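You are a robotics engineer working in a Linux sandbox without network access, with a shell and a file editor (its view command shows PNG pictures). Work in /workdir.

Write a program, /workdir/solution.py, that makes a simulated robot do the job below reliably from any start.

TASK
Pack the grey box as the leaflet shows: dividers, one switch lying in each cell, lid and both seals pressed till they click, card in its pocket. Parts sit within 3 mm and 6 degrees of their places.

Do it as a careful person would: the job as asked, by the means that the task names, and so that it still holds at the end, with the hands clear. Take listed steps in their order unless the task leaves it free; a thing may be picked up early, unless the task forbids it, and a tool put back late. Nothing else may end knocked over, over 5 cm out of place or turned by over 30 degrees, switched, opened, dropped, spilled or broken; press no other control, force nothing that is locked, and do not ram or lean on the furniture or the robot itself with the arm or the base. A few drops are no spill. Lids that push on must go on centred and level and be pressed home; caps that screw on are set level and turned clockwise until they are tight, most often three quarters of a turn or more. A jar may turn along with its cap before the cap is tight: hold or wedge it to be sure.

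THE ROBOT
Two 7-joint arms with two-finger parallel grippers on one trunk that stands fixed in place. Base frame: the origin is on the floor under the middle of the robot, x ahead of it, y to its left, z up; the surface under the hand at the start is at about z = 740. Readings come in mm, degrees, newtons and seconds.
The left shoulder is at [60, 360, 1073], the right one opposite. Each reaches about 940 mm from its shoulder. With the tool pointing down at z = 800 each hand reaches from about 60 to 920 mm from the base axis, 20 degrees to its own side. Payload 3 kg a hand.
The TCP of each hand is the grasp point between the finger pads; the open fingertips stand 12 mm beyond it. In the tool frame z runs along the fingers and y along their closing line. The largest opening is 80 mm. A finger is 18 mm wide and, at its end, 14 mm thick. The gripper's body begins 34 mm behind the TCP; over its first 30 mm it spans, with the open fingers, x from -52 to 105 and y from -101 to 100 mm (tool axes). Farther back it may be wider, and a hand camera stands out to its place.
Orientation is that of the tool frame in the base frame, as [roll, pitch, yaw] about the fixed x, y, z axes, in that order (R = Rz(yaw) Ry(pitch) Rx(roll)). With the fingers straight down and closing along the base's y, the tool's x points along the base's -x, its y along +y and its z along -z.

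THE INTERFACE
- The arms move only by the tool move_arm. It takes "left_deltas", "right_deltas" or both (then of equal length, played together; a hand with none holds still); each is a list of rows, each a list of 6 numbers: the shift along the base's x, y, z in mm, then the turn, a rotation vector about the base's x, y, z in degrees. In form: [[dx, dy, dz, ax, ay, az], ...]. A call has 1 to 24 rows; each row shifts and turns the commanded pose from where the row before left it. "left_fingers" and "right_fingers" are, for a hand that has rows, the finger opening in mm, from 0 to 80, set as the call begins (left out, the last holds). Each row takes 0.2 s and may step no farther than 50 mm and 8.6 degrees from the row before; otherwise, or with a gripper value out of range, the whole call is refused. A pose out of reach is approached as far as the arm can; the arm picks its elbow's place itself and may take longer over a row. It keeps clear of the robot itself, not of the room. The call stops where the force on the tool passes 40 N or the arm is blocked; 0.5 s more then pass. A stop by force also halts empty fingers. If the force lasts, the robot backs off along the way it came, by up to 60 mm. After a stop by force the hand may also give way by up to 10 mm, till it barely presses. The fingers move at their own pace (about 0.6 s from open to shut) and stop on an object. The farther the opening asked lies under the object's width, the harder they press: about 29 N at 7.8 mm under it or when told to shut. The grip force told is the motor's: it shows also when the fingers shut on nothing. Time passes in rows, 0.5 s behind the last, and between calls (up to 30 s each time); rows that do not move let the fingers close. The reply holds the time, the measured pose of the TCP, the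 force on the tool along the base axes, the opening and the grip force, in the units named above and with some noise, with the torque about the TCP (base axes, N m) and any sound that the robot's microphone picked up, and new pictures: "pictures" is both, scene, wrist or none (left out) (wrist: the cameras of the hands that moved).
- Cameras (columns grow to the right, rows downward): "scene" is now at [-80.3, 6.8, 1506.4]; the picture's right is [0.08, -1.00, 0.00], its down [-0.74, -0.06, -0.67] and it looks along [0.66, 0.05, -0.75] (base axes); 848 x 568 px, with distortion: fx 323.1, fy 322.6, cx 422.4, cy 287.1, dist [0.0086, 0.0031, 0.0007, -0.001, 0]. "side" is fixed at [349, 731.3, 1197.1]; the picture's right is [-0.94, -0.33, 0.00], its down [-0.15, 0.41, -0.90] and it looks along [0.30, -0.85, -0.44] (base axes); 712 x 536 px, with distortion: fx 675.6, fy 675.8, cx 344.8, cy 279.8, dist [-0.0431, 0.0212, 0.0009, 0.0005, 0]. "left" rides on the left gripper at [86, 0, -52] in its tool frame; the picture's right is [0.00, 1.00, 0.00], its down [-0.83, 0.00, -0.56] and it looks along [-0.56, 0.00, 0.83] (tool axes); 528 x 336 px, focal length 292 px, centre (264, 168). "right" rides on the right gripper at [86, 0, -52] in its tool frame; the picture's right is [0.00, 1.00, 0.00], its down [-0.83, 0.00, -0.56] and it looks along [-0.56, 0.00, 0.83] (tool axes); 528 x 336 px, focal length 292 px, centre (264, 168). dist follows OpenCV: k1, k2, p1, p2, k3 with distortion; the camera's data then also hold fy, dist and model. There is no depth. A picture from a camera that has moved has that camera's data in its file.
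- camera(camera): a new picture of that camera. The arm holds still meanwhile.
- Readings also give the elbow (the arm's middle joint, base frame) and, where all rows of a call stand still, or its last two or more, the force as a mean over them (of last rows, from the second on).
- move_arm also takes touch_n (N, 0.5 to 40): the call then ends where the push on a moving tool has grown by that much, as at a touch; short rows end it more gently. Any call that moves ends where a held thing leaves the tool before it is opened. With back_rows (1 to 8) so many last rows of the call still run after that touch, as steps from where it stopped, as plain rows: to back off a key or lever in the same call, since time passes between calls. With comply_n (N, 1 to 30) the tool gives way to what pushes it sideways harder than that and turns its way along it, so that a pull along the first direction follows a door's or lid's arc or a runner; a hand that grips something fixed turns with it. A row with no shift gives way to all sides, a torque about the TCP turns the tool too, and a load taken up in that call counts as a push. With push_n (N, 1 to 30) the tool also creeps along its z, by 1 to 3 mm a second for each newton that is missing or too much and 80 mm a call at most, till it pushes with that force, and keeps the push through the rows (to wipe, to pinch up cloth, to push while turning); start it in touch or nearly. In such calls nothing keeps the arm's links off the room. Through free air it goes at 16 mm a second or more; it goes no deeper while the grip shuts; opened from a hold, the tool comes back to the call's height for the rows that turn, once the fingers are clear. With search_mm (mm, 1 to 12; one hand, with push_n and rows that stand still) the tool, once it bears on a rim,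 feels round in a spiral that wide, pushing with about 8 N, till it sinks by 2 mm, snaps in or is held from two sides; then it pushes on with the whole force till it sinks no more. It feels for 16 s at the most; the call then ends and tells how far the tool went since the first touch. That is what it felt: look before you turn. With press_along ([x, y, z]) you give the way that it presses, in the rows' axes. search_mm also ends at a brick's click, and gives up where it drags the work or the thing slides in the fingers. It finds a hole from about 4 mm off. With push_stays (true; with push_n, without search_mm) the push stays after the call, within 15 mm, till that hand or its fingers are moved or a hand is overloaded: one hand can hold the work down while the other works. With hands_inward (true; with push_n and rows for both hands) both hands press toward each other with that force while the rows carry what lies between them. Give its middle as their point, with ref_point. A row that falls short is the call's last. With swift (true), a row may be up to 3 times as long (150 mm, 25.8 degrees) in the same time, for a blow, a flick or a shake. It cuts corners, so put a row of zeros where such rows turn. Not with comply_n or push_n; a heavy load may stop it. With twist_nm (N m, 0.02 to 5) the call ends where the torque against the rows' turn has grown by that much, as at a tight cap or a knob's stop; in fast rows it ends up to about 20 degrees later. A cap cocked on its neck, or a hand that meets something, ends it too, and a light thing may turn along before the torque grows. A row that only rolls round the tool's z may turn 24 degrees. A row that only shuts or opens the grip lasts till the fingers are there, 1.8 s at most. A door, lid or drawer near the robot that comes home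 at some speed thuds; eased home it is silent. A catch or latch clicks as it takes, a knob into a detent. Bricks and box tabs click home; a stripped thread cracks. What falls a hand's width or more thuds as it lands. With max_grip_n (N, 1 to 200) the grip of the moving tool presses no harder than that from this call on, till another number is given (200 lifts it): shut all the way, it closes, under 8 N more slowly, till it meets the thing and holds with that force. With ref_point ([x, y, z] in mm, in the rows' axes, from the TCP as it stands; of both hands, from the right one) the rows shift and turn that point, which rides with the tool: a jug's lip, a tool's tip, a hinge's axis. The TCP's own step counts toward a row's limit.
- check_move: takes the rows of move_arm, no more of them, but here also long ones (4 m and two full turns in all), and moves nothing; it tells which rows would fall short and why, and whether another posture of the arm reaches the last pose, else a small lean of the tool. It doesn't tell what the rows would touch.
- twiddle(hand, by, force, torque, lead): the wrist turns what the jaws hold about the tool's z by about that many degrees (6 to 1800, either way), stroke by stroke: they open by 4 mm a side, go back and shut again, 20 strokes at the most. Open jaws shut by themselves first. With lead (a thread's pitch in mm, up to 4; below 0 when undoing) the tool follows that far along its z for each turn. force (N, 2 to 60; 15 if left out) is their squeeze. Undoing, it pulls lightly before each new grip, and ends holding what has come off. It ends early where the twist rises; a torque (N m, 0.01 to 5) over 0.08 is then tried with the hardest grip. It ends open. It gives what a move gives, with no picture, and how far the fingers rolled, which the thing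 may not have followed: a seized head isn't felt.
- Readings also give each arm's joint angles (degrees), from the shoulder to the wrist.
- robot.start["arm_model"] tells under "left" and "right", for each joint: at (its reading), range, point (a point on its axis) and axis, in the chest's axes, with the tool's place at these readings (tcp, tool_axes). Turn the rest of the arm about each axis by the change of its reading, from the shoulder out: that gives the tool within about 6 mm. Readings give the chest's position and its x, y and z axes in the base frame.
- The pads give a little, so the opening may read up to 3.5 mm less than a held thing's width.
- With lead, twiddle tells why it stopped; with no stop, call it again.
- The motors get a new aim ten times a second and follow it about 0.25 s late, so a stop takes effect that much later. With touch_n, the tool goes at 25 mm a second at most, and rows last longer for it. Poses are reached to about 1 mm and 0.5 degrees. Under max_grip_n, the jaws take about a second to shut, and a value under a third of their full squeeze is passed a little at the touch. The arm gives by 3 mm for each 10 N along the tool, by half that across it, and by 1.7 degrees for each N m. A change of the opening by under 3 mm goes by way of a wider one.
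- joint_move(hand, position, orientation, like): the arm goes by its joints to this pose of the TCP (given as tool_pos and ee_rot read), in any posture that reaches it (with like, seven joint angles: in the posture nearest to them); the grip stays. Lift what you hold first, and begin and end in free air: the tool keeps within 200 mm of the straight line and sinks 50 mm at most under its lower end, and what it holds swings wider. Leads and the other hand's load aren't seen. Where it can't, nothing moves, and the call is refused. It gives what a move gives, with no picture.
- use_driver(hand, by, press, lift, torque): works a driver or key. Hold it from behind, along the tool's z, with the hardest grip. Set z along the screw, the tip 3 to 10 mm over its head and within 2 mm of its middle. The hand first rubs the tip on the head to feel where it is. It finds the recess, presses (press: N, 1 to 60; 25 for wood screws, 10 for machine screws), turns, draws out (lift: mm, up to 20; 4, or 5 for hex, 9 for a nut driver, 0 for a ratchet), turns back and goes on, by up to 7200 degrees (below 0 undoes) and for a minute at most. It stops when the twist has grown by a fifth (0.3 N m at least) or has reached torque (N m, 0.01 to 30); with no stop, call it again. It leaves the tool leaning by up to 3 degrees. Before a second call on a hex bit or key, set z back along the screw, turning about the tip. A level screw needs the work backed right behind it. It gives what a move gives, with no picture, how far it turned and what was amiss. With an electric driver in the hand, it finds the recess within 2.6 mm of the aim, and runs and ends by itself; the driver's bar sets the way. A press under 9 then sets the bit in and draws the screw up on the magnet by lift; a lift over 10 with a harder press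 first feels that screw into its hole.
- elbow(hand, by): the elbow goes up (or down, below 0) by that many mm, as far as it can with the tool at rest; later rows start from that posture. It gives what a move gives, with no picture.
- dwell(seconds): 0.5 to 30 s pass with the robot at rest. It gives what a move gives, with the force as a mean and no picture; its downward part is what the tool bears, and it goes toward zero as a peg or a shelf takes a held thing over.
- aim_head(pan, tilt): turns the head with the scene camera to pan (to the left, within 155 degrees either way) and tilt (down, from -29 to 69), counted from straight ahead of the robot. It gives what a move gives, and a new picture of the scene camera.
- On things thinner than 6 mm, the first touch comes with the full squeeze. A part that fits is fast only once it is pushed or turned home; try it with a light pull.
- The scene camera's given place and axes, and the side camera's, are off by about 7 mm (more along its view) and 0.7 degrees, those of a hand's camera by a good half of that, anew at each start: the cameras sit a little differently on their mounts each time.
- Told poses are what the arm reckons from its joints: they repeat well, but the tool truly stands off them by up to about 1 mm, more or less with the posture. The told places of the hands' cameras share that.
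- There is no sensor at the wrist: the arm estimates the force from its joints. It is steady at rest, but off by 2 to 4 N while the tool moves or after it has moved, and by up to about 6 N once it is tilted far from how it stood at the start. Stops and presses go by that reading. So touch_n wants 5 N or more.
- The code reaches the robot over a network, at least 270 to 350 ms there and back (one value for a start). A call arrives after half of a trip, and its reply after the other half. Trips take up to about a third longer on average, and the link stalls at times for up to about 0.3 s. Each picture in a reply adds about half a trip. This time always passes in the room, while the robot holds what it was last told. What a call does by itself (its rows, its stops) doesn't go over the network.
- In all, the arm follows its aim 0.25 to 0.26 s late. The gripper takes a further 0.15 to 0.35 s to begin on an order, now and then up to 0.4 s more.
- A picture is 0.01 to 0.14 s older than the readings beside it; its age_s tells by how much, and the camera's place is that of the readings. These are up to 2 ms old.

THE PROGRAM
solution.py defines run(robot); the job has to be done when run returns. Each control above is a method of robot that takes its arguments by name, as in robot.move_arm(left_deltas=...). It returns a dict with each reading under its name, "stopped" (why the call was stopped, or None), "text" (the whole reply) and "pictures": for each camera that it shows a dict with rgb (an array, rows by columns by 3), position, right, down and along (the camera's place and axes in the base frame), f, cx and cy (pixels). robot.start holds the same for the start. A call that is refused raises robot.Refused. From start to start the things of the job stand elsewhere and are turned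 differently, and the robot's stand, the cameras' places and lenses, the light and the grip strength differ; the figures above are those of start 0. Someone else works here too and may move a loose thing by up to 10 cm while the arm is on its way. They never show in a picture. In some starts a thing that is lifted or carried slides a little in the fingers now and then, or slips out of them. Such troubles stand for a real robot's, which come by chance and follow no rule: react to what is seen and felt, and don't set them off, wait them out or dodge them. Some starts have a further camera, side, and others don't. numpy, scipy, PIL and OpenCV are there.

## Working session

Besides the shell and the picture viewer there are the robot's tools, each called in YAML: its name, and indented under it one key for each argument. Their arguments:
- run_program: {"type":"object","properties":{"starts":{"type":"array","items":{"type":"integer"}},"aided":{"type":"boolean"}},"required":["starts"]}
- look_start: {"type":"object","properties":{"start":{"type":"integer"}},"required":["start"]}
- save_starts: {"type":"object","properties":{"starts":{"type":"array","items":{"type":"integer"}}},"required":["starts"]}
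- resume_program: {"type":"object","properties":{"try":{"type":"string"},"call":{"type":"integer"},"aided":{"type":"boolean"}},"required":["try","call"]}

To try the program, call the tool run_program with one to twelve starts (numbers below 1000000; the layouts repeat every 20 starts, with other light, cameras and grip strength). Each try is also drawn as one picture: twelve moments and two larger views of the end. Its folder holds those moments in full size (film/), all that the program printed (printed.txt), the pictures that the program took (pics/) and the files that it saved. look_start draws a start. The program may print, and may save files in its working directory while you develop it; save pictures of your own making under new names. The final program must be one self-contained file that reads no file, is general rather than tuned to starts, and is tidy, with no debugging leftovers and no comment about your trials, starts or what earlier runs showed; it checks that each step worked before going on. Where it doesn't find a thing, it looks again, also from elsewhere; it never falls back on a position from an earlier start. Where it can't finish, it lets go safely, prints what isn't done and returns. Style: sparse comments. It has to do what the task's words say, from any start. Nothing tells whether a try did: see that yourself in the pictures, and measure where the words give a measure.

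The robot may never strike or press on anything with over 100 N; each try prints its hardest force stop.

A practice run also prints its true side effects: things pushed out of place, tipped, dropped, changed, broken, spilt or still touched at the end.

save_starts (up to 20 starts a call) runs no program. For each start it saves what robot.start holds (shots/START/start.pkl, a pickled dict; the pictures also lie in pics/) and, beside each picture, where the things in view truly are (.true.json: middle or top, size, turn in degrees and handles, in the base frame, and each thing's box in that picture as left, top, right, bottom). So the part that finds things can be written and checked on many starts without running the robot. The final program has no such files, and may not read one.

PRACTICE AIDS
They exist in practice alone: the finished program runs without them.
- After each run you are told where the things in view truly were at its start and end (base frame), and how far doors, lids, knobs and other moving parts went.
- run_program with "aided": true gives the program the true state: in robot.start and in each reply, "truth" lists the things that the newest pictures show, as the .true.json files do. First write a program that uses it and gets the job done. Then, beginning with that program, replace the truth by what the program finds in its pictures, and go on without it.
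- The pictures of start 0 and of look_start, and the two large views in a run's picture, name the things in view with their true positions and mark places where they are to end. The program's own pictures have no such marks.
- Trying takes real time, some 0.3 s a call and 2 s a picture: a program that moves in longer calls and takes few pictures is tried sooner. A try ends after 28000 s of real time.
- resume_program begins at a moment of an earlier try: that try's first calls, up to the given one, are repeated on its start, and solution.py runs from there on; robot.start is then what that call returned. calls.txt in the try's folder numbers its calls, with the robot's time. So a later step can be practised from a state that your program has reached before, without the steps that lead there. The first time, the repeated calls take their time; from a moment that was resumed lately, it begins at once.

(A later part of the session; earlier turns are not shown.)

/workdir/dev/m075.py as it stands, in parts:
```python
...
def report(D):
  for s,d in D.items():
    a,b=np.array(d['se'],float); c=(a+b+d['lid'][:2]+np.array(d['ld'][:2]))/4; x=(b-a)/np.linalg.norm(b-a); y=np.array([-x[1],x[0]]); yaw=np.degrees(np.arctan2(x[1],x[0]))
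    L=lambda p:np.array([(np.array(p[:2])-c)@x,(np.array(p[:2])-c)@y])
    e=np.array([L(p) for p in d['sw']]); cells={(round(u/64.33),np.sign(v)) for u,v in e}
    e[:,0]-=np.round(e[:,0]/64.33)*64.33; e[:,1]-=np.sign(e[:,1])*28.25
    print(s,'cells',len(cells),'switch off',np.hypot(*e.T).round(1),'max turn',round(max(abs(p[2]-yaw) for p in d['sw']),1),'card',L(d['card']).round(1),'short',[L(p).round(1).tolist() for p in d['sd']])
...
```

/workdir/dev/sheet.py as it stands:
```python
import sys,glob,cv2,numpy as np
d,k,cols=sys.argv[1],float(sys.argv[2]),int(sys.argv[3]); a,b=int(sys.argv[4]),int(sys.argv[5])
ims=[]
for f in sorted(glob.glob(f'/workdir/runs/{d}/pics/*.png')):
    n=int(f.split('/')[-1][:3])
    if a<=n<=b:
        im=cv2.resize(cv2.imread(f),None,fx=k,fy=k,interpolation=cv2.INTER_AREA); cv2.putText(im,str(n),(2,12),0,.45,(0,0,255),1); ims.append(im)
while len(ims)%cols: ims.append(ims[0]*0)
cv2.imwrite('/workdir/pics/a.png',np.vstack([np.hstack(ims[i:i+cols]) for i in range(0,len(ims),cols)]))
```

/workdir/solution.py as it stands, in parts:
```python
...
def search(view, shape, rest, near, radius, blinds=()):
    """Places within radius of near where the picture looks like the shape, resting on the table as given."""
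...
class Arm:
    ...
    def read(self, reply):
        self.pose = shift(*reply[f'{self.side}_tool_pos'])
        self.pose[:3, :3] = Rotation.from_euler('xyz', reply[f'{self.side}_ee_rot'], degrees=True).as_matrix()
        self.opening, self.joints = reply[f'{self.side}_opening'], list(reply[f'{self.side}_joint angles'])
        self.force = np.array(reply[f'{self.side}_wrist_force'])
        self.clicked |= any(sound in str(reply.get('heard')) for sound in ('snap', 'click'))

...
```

```bash
cd /workdir && python3 - <<'E'
import ast,tokenize,io,re,collections
src=open('solution.py').read(); t=ast.parse(src)
print('comments:'); [print(' ',k.start[0],k.string) for k in tokenize.generate_tokens(io.StringIO(src).readline) if k.type==tokenize.COMMENT]
words=collections.Counter(re.findall(r'[A-Za-z_]\w*',src))
defs=[n.name for n in ast.walk(t) if isinstance(n,(ast.FunctionDef,ast.ClassDef))]
defs+=[x.id for n in t.body if isinstance(n,ast.Assign) for g in n.targets for x in ast.walk(g) if isinstance(x,ast.Name)]
defs+=[(a.asname or a.name) for n in t.body if isinstance(n,(ast.Import,ast.ImportFrom)) for a in n.names]
print('used once:',[d for d in defs if words[d]==1])
print([l for l in src.split('\n') if re.search(r'print\(|imwrite|pickle|^import|^from',l)])
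print('longest',max(map(len,src.split('\n'))))
E
tail -60 solution.py
```

```text
comments:
  18 # ---------------------------------------------------------------- poses
  88 # ---------------------------------------------------------------- shapes
  209 # ---------------------------------------------------------------- the parts, each about the middle of its foot
  299 # ---------------------------------------------------------------- seeing
  712 # ---------------------------------------------------------------- an arm
  868 # ---------------------------------------------------------------- how the parts are held and where they go
  870 # grasp is the tool's pose in the part's frame and width what lies between the pads.
  871 # They open wider than that by room, and may shut narrower by give.
  873 # A slot has one or more places that look alike. lean is how the part is tilted from its place as it is let go.
  976 # A switch is tipped in its cell, so that the opening fingers clear the walls.
  1000 # ---------------------------------------------------------------- what lies where
  1300 # ---------------------------------------------------------------- choosing a hand, a hold and a way
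  1302 # goal is where the part is brought: a place in the box, or else a pose. hold is the other hand's in a handover.
  1504 # ---------------------------------------------------------------- the job
used once: ['run']
['import itertools', 'from collections import Counter, namedtuple', 'from contextlib import suppress', 'from functools import cache, cached_property', 'import cv2', 'import numpy as np', 'from scipy.ndimage import gaussian_filter1d', 'from scipy.optimize import least_squares, linear_sum_assignment', 'from scipy.spatial import ConvexHull', 'from scipy.spatial.transform import Rotation', '        print(f\'Stopped: {trouble}. Not done: {", ".join(steps)}.\')']
longest 133
            raise Trouble('a seal did not click')

    def pack(self, arm, part, move):
        bench, kind, place = self.bench, part.kind, move.goal
        seat = place @ self.slot.lean
        offsets = np.array([(0, 0), (0, 0), (0.9, 0.4), (-0.9, -0.4), (0.9, -0.4), (-0.9, 0.4)])
        for attempt, offset in enumerate(offsets * (3 if kind is PUSH_SEAL else 1)):
            view = self.carry(arm, part, shift(-110 * (kind is BOX_LID), 0, kind.hover) @ bench.box @ seat)
            if not kind.fits(part.grasp):
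                return
            arm.clicked = False
            if bench.track_box([view], [0.8], adopt=kind is not DOOR_SWITCH):
                if kind is BOX_LID:
                    arm.go(raised(bench.box @ seat @ part.grasp, kind.hover), pace=30)
                if self.insert(arm, part, shift(*arm.aim[:2, :2] @ offset) @ bench.box @ seat):
                    break
            if kind is DOOR_SWITCH and not attempt and bench.inspect(kind, (bench.box @ place)[:2, 3]):
                raise Trouble('a stray switch is in the way')
            if kind is not BOX_LID:
                bench.measure_box(arm)
        else:
            bench.measured_by = None
            raise Trouble(f'a {kind.name} does not go in')
        if kind is BOX_LID and not arm.click(kind.presses):
            raise Trouble('the lid did not click')
        arm.release(3.4 if kind is DOOR_SWITCH else 8)
        arm.go(arm.aim @ shift(z=-16), pace=8)
        if kind is PUSH_SEAL:
            self.snap(arm, bench.box @ place)
        part.slot, part.place, self.part = self.slot, place, None
        arm.go(raised(arm.aim, 30), pace=15)
        view = bench.measure_box(arm)
        if not kind.presses:
            self.check([view], part)

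    def check(self, views, part):
        if self.bench.track(views, part):
            self.admit(part)
        else:
            self.find_again(part)

    def finish(self):
        with suppress(Exception):
            self.bring(self.part, may_pack=False)
        for arm in self.arms:
            with suppress(Trouble, arm.robot.Refused):
                if arm.load:
                    arm.feel(raised(arm.aim, arm.table - arm.aim[2, 3]))
                    arm.release()
                self.bench.park(arm)


def run(robot):
    packer = Packer(robot)
    try:
        packer.work()
    except Exception as trouble:
        steps = dict.fromkeys(slot.step for slot in packer.todo())
        print(f'Stopped: {trouble}. Not done: {", ".join(steps)}.')
    packer.finish()
```

```bash
cd /workdir; wc -c runs/076_start*/printed.txt | tail -1; cd dev && python3 - <<'E'
from m075 import report
report({
232:dict(sd=[(560,-36),(557,28)],ld=(558,-4),sw=[(583,61,-86),(529,-6,-87),(589,-67,-86),(586,-2,-87),(526,58,-87),(533,-69,-87)],card=(494,-7),lid=(558,-4),se=[(552,106),(564,-114)]),
233:dict(sd=[(713,26),(708,90)],ld=(710,58),sw=[(738,60,-86),(678,120,-86),(683,56,-85),(735,124,-86),(686,-8,-85),(743,-5,-86)],card=(646,54),lid=(710,58),se=[(703,168),(718,-51)]),
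234:dict(sd=[(507,-25),(506,38)],ld=(506,7),sw=[(476,71,-89),(535,8,-89),(535,-57,-89),(479,-58,-89),(478,7,-88),(533,72,-89)],card=(441,6),lid=(506,7),se=[(504,117),(507,-103)]),
235:dict(sd=[(618,-70),(617,-6)],ld=(617,-38),sw=[(645,-38,-88),(591,-103,-87),(643,27,-88),(589,-39,-88),(588,24,-89),(648,-102,-88)],card=(553,-40),lid=(617,-38),se=[(615,72),(620,-148)]),
236:dict(sd=[(668,-63),(668,-127)],ld=(667,-95),sw=[(639,-95,-90),(639,-159,-90),(695,-159,-91),(698,-31,-89),(639,-31,-91),(696,-95,-90)],card=(603,-95),lid=(668,-95),se=[(669,15),(667,-205)]),
237:dict(sd=[(673,-11),(675,-75)],ld=(674,-43),sw=[(644,-45,-88),(704,-108,-87),(700,-42,-88),(699,22,-88),(641,20,-88),(647,-109,-88)],card=(609,-45),lid=(673,-43),se=[(669,67),(678,-153)]),
238:dict(sd=[(518,-115),(518,-179)],ld=(517,-147),sw=[(546,-83,-90),(545,-212,-90),(489,-147,-90),(546,-147,-91),(489,-211,-90),(490,-83,-90)],card=(453,-147),lid=(517,-147),se=[(518,-37),(517,-257)]),
239:dict(sd=[(722,-125),(735,-187)],ld=(728,-156),sw=[(756,-150,-77),(744,-87,-76),(714,-224,-78),(768,-213,-78),(702,-162,-78),(688,-99,-78)],card=(665,-168),lid=(728,-156),se=[(706,-48),(751,-264)]),
})
E
cd /workdir; for s in 232 234 235 236 237 239; do python3 dev/sheet.py 076_start$s 0.3 10 1 999 && cp pics/a.png pics/s$s.png; done; md5sum solution.py runs/076_start239/solution.py
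```

```text
0 total
232 cells 6 switch off [0.8 0.9 0.8 0.5 0.8 0.8] max turn 0.9 card [ -0.5 -64.1] short [[32.1, 0.3], [-32.0, 0.7]]
233 cells 6 switch off [0.5 0.6 1.  1.  0.5 1. ] max turn 1.1 card [ -0.2 -64.4] short [[32.4, 0.5], [-31.8, -0.1]]
234 cells 6 switch off [0.6 1.2 0.1 0.7 0.6 0.3] max turn 1.2 card [  0.1 -64.8] short [[32.0, 0.8], [-31.0, 0.7]]
235 cells 6 switch off [0.8 0.5 1.  0.4 1.7 1.1] max turn 1.7 card [  0.5 -64.3] short [[32.0, 0.0], [-32.0, 0.5]]
236 cells 6 switch off [0.6 0.1 0.7 1.4 1.2 0.3] max turn 1.5 card [  0.6 -64.7] short [[-32.0, -0.0], [32.0, 0.5]]
237 cells 6 switch off [1.5 1.9 1.7 0.4 1.6 1.1] max turn 0.7 card [ -0.6 -64.5] short [[-32.0, 0.8], [32.0, 0.2]]
238 cells 6 switch off [0.3 0.6 0.1 0.5 0.4 0.8] max turn 0.7 card [  0.3 -64.2] short [[-32.0, 0.6], [32.0, 0.9]]
239 cells 6 switch off [0.3 1.2 0.8 1.  1.4 0.6] max turn 2.2 card [ -1.2 -64.4] short [[-31.6, 0.2], [31.7, 0.3]]
271b8e55299dd7fd8a4d88c0c843759b  solution.py
271b8e55299dd7fd8a4d88c0c843759b  runs/076_start239/solution.py
```

View /workdir/pics/s237.png

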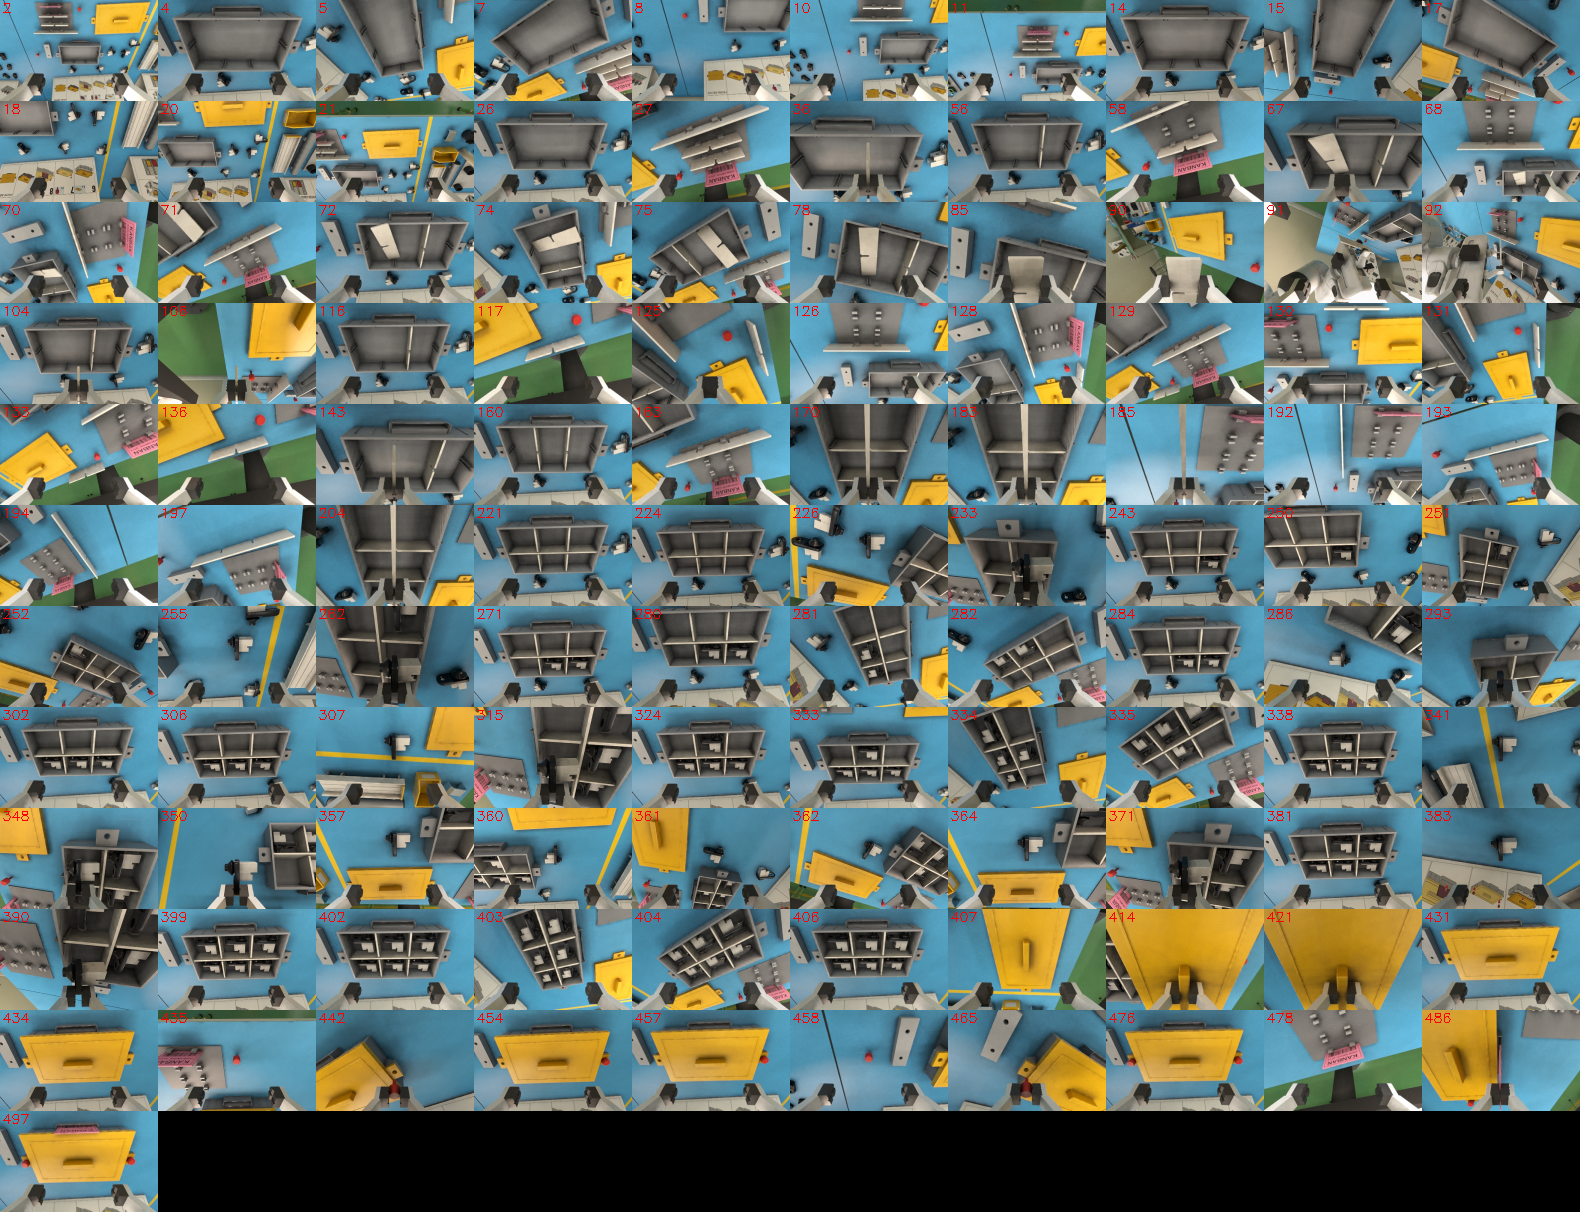

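View /workdir/pics/s232.png

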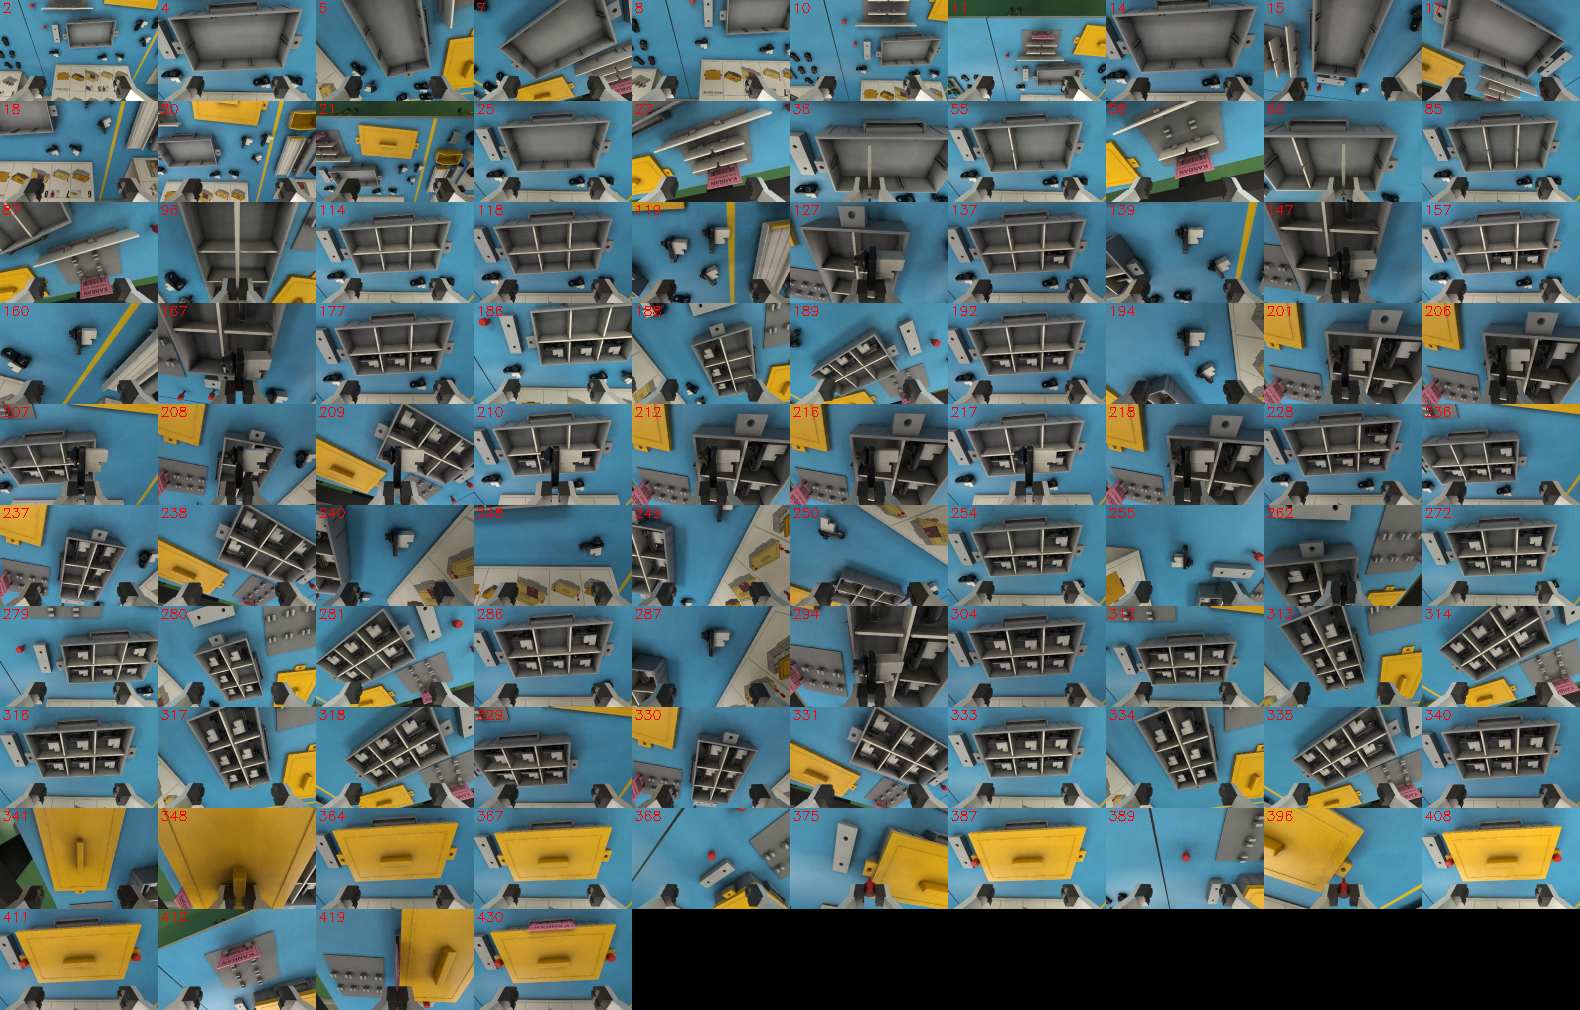

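View /workdir/pics/s234.png

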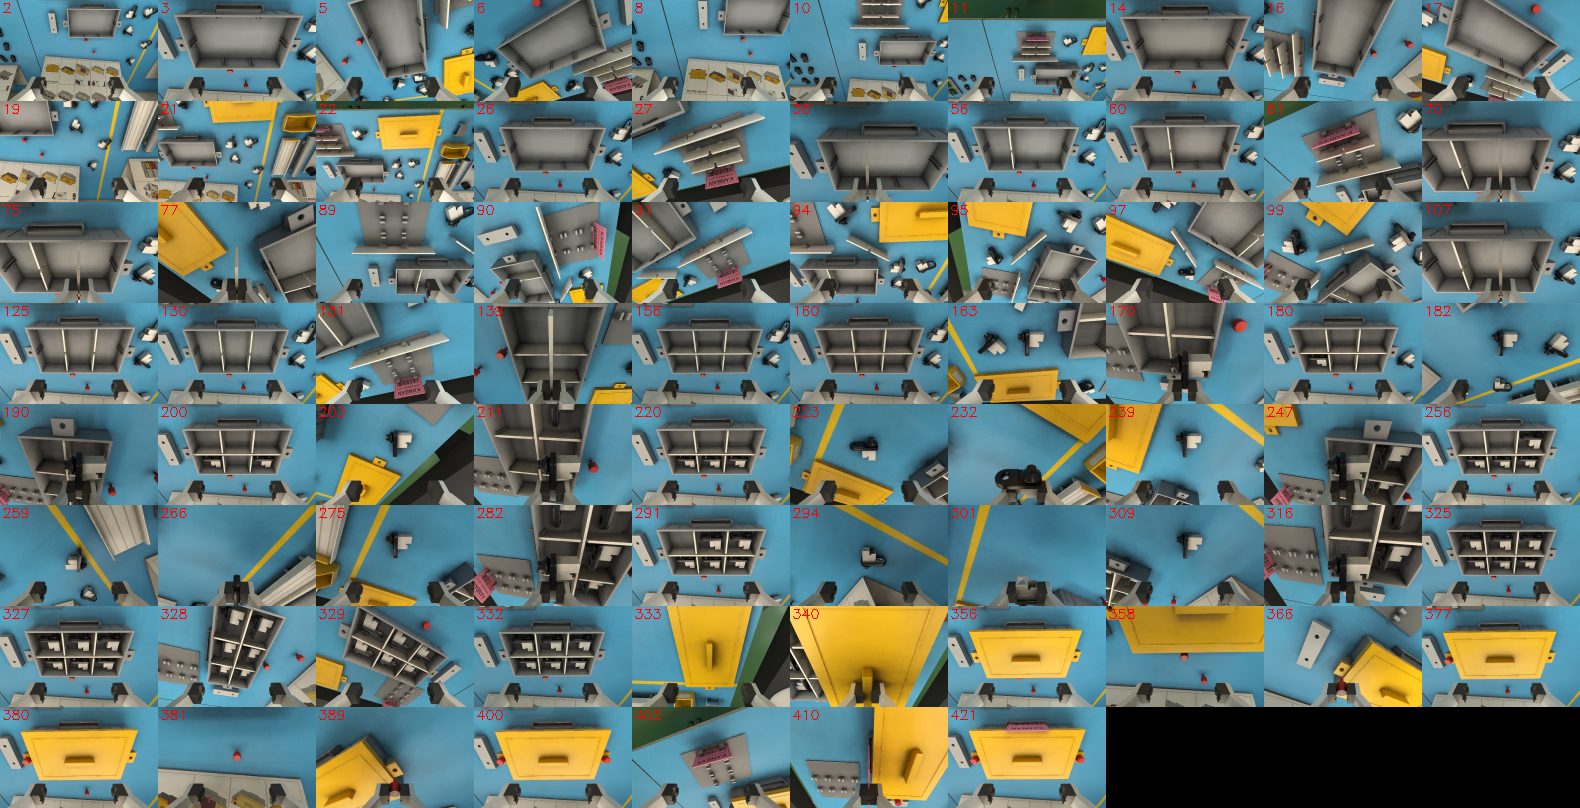

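View /workdir/pics/s235.png

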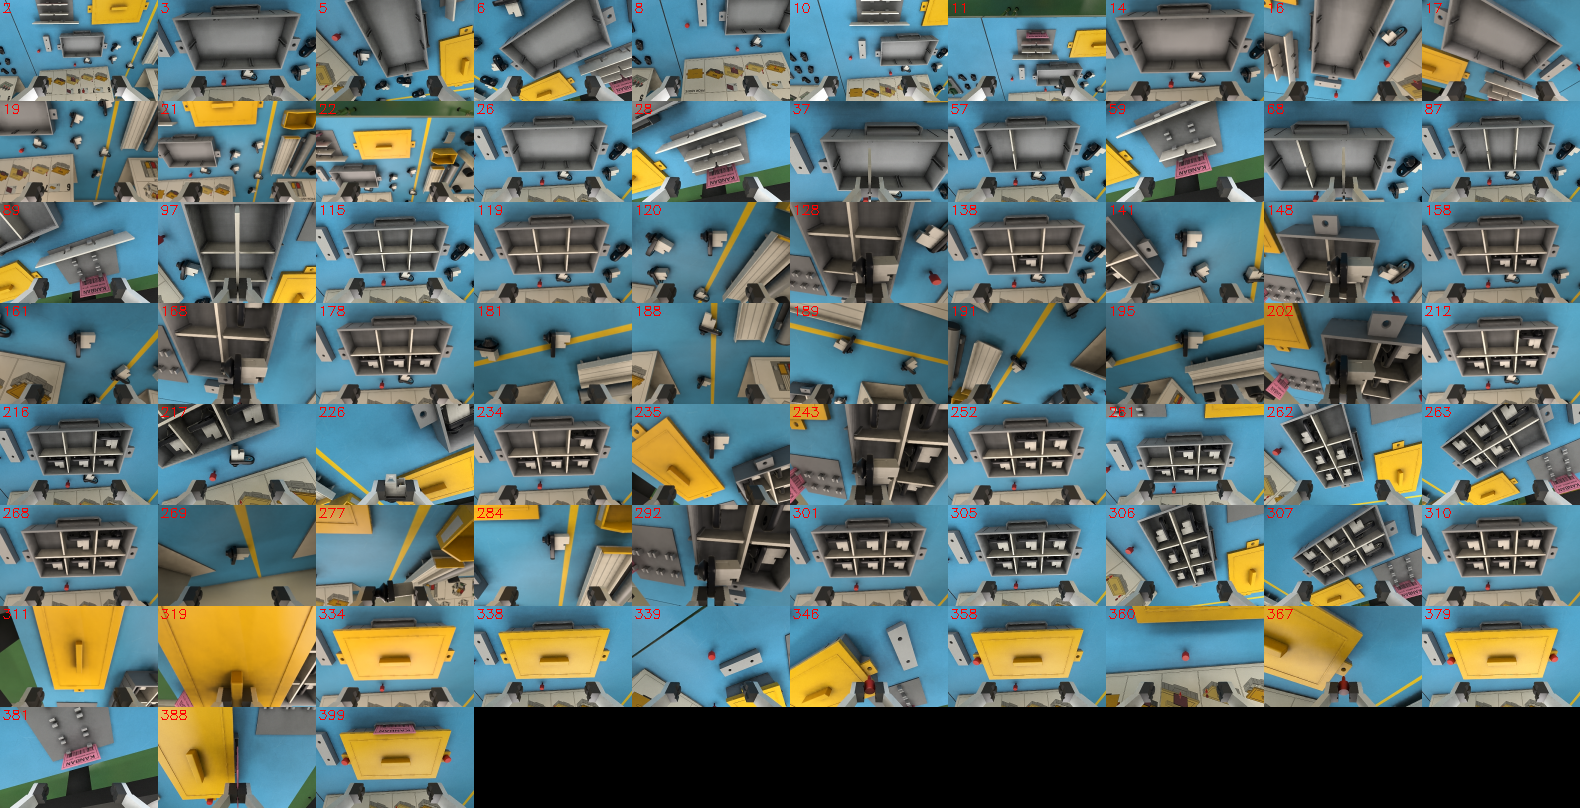

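View /workdir/pics/s239.png

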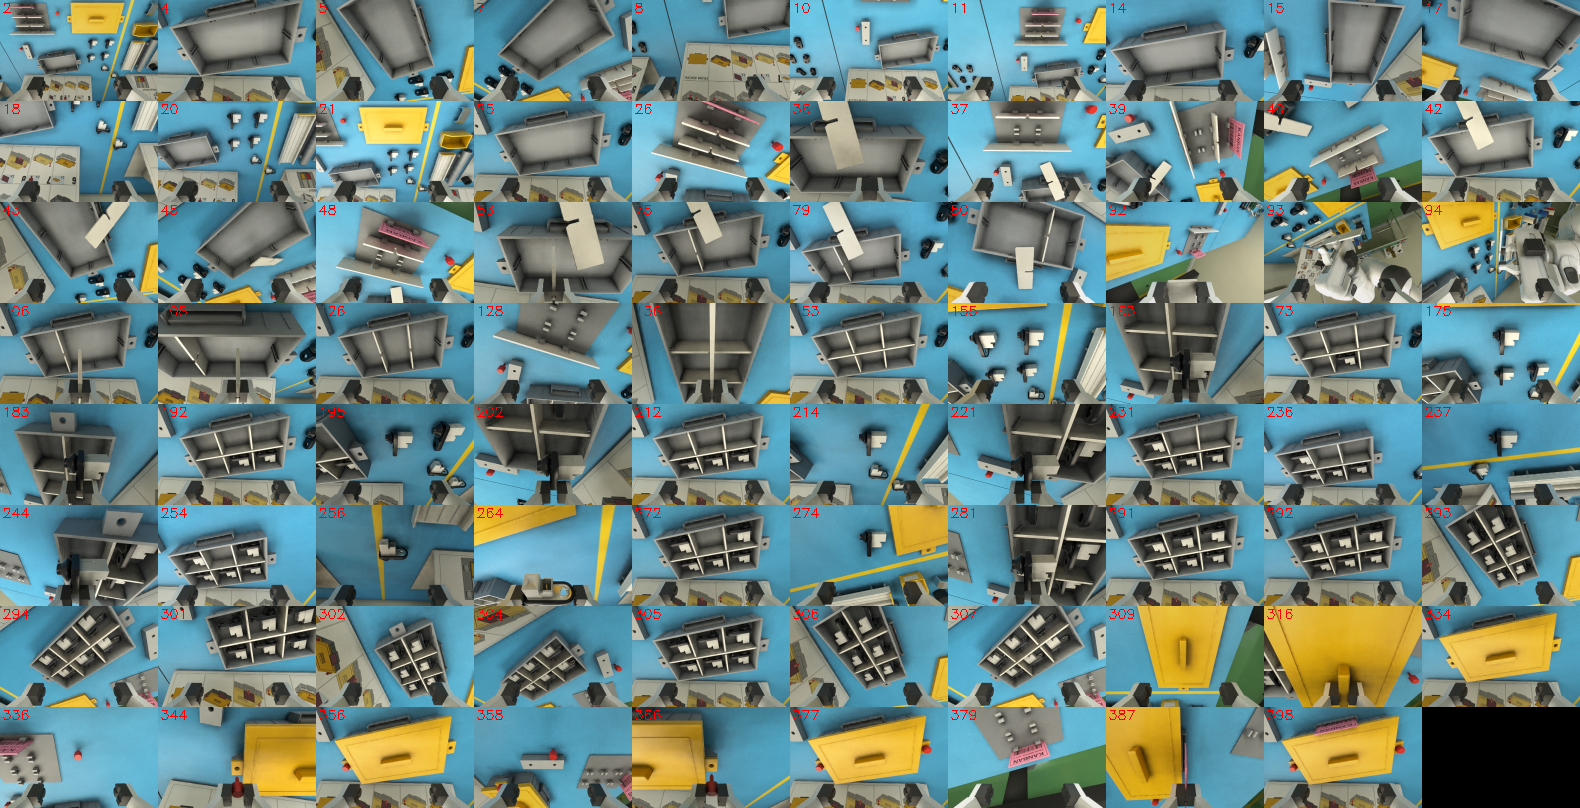

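View /workdir/pics/s236.png

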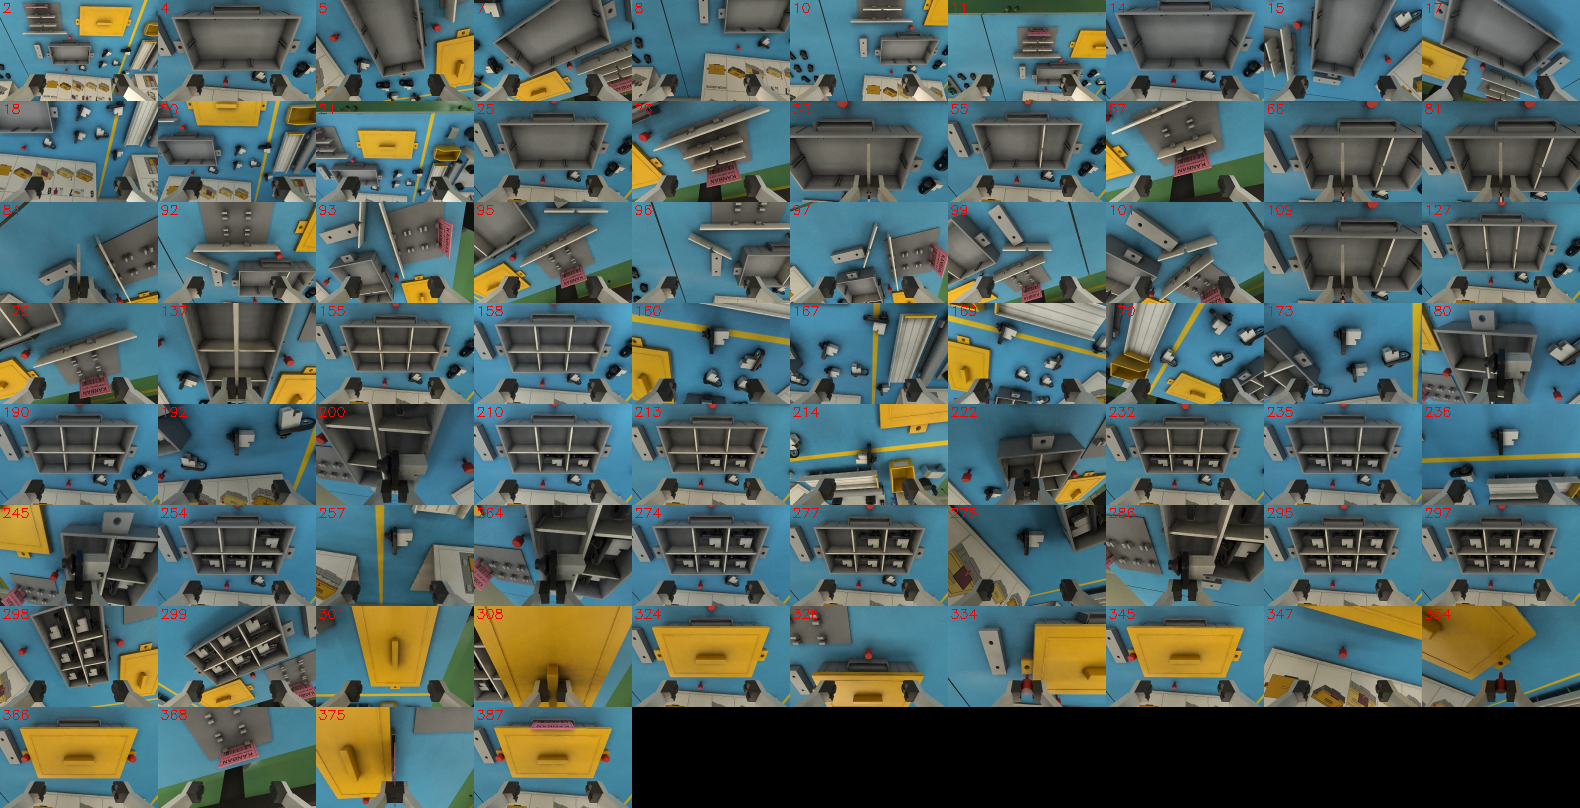

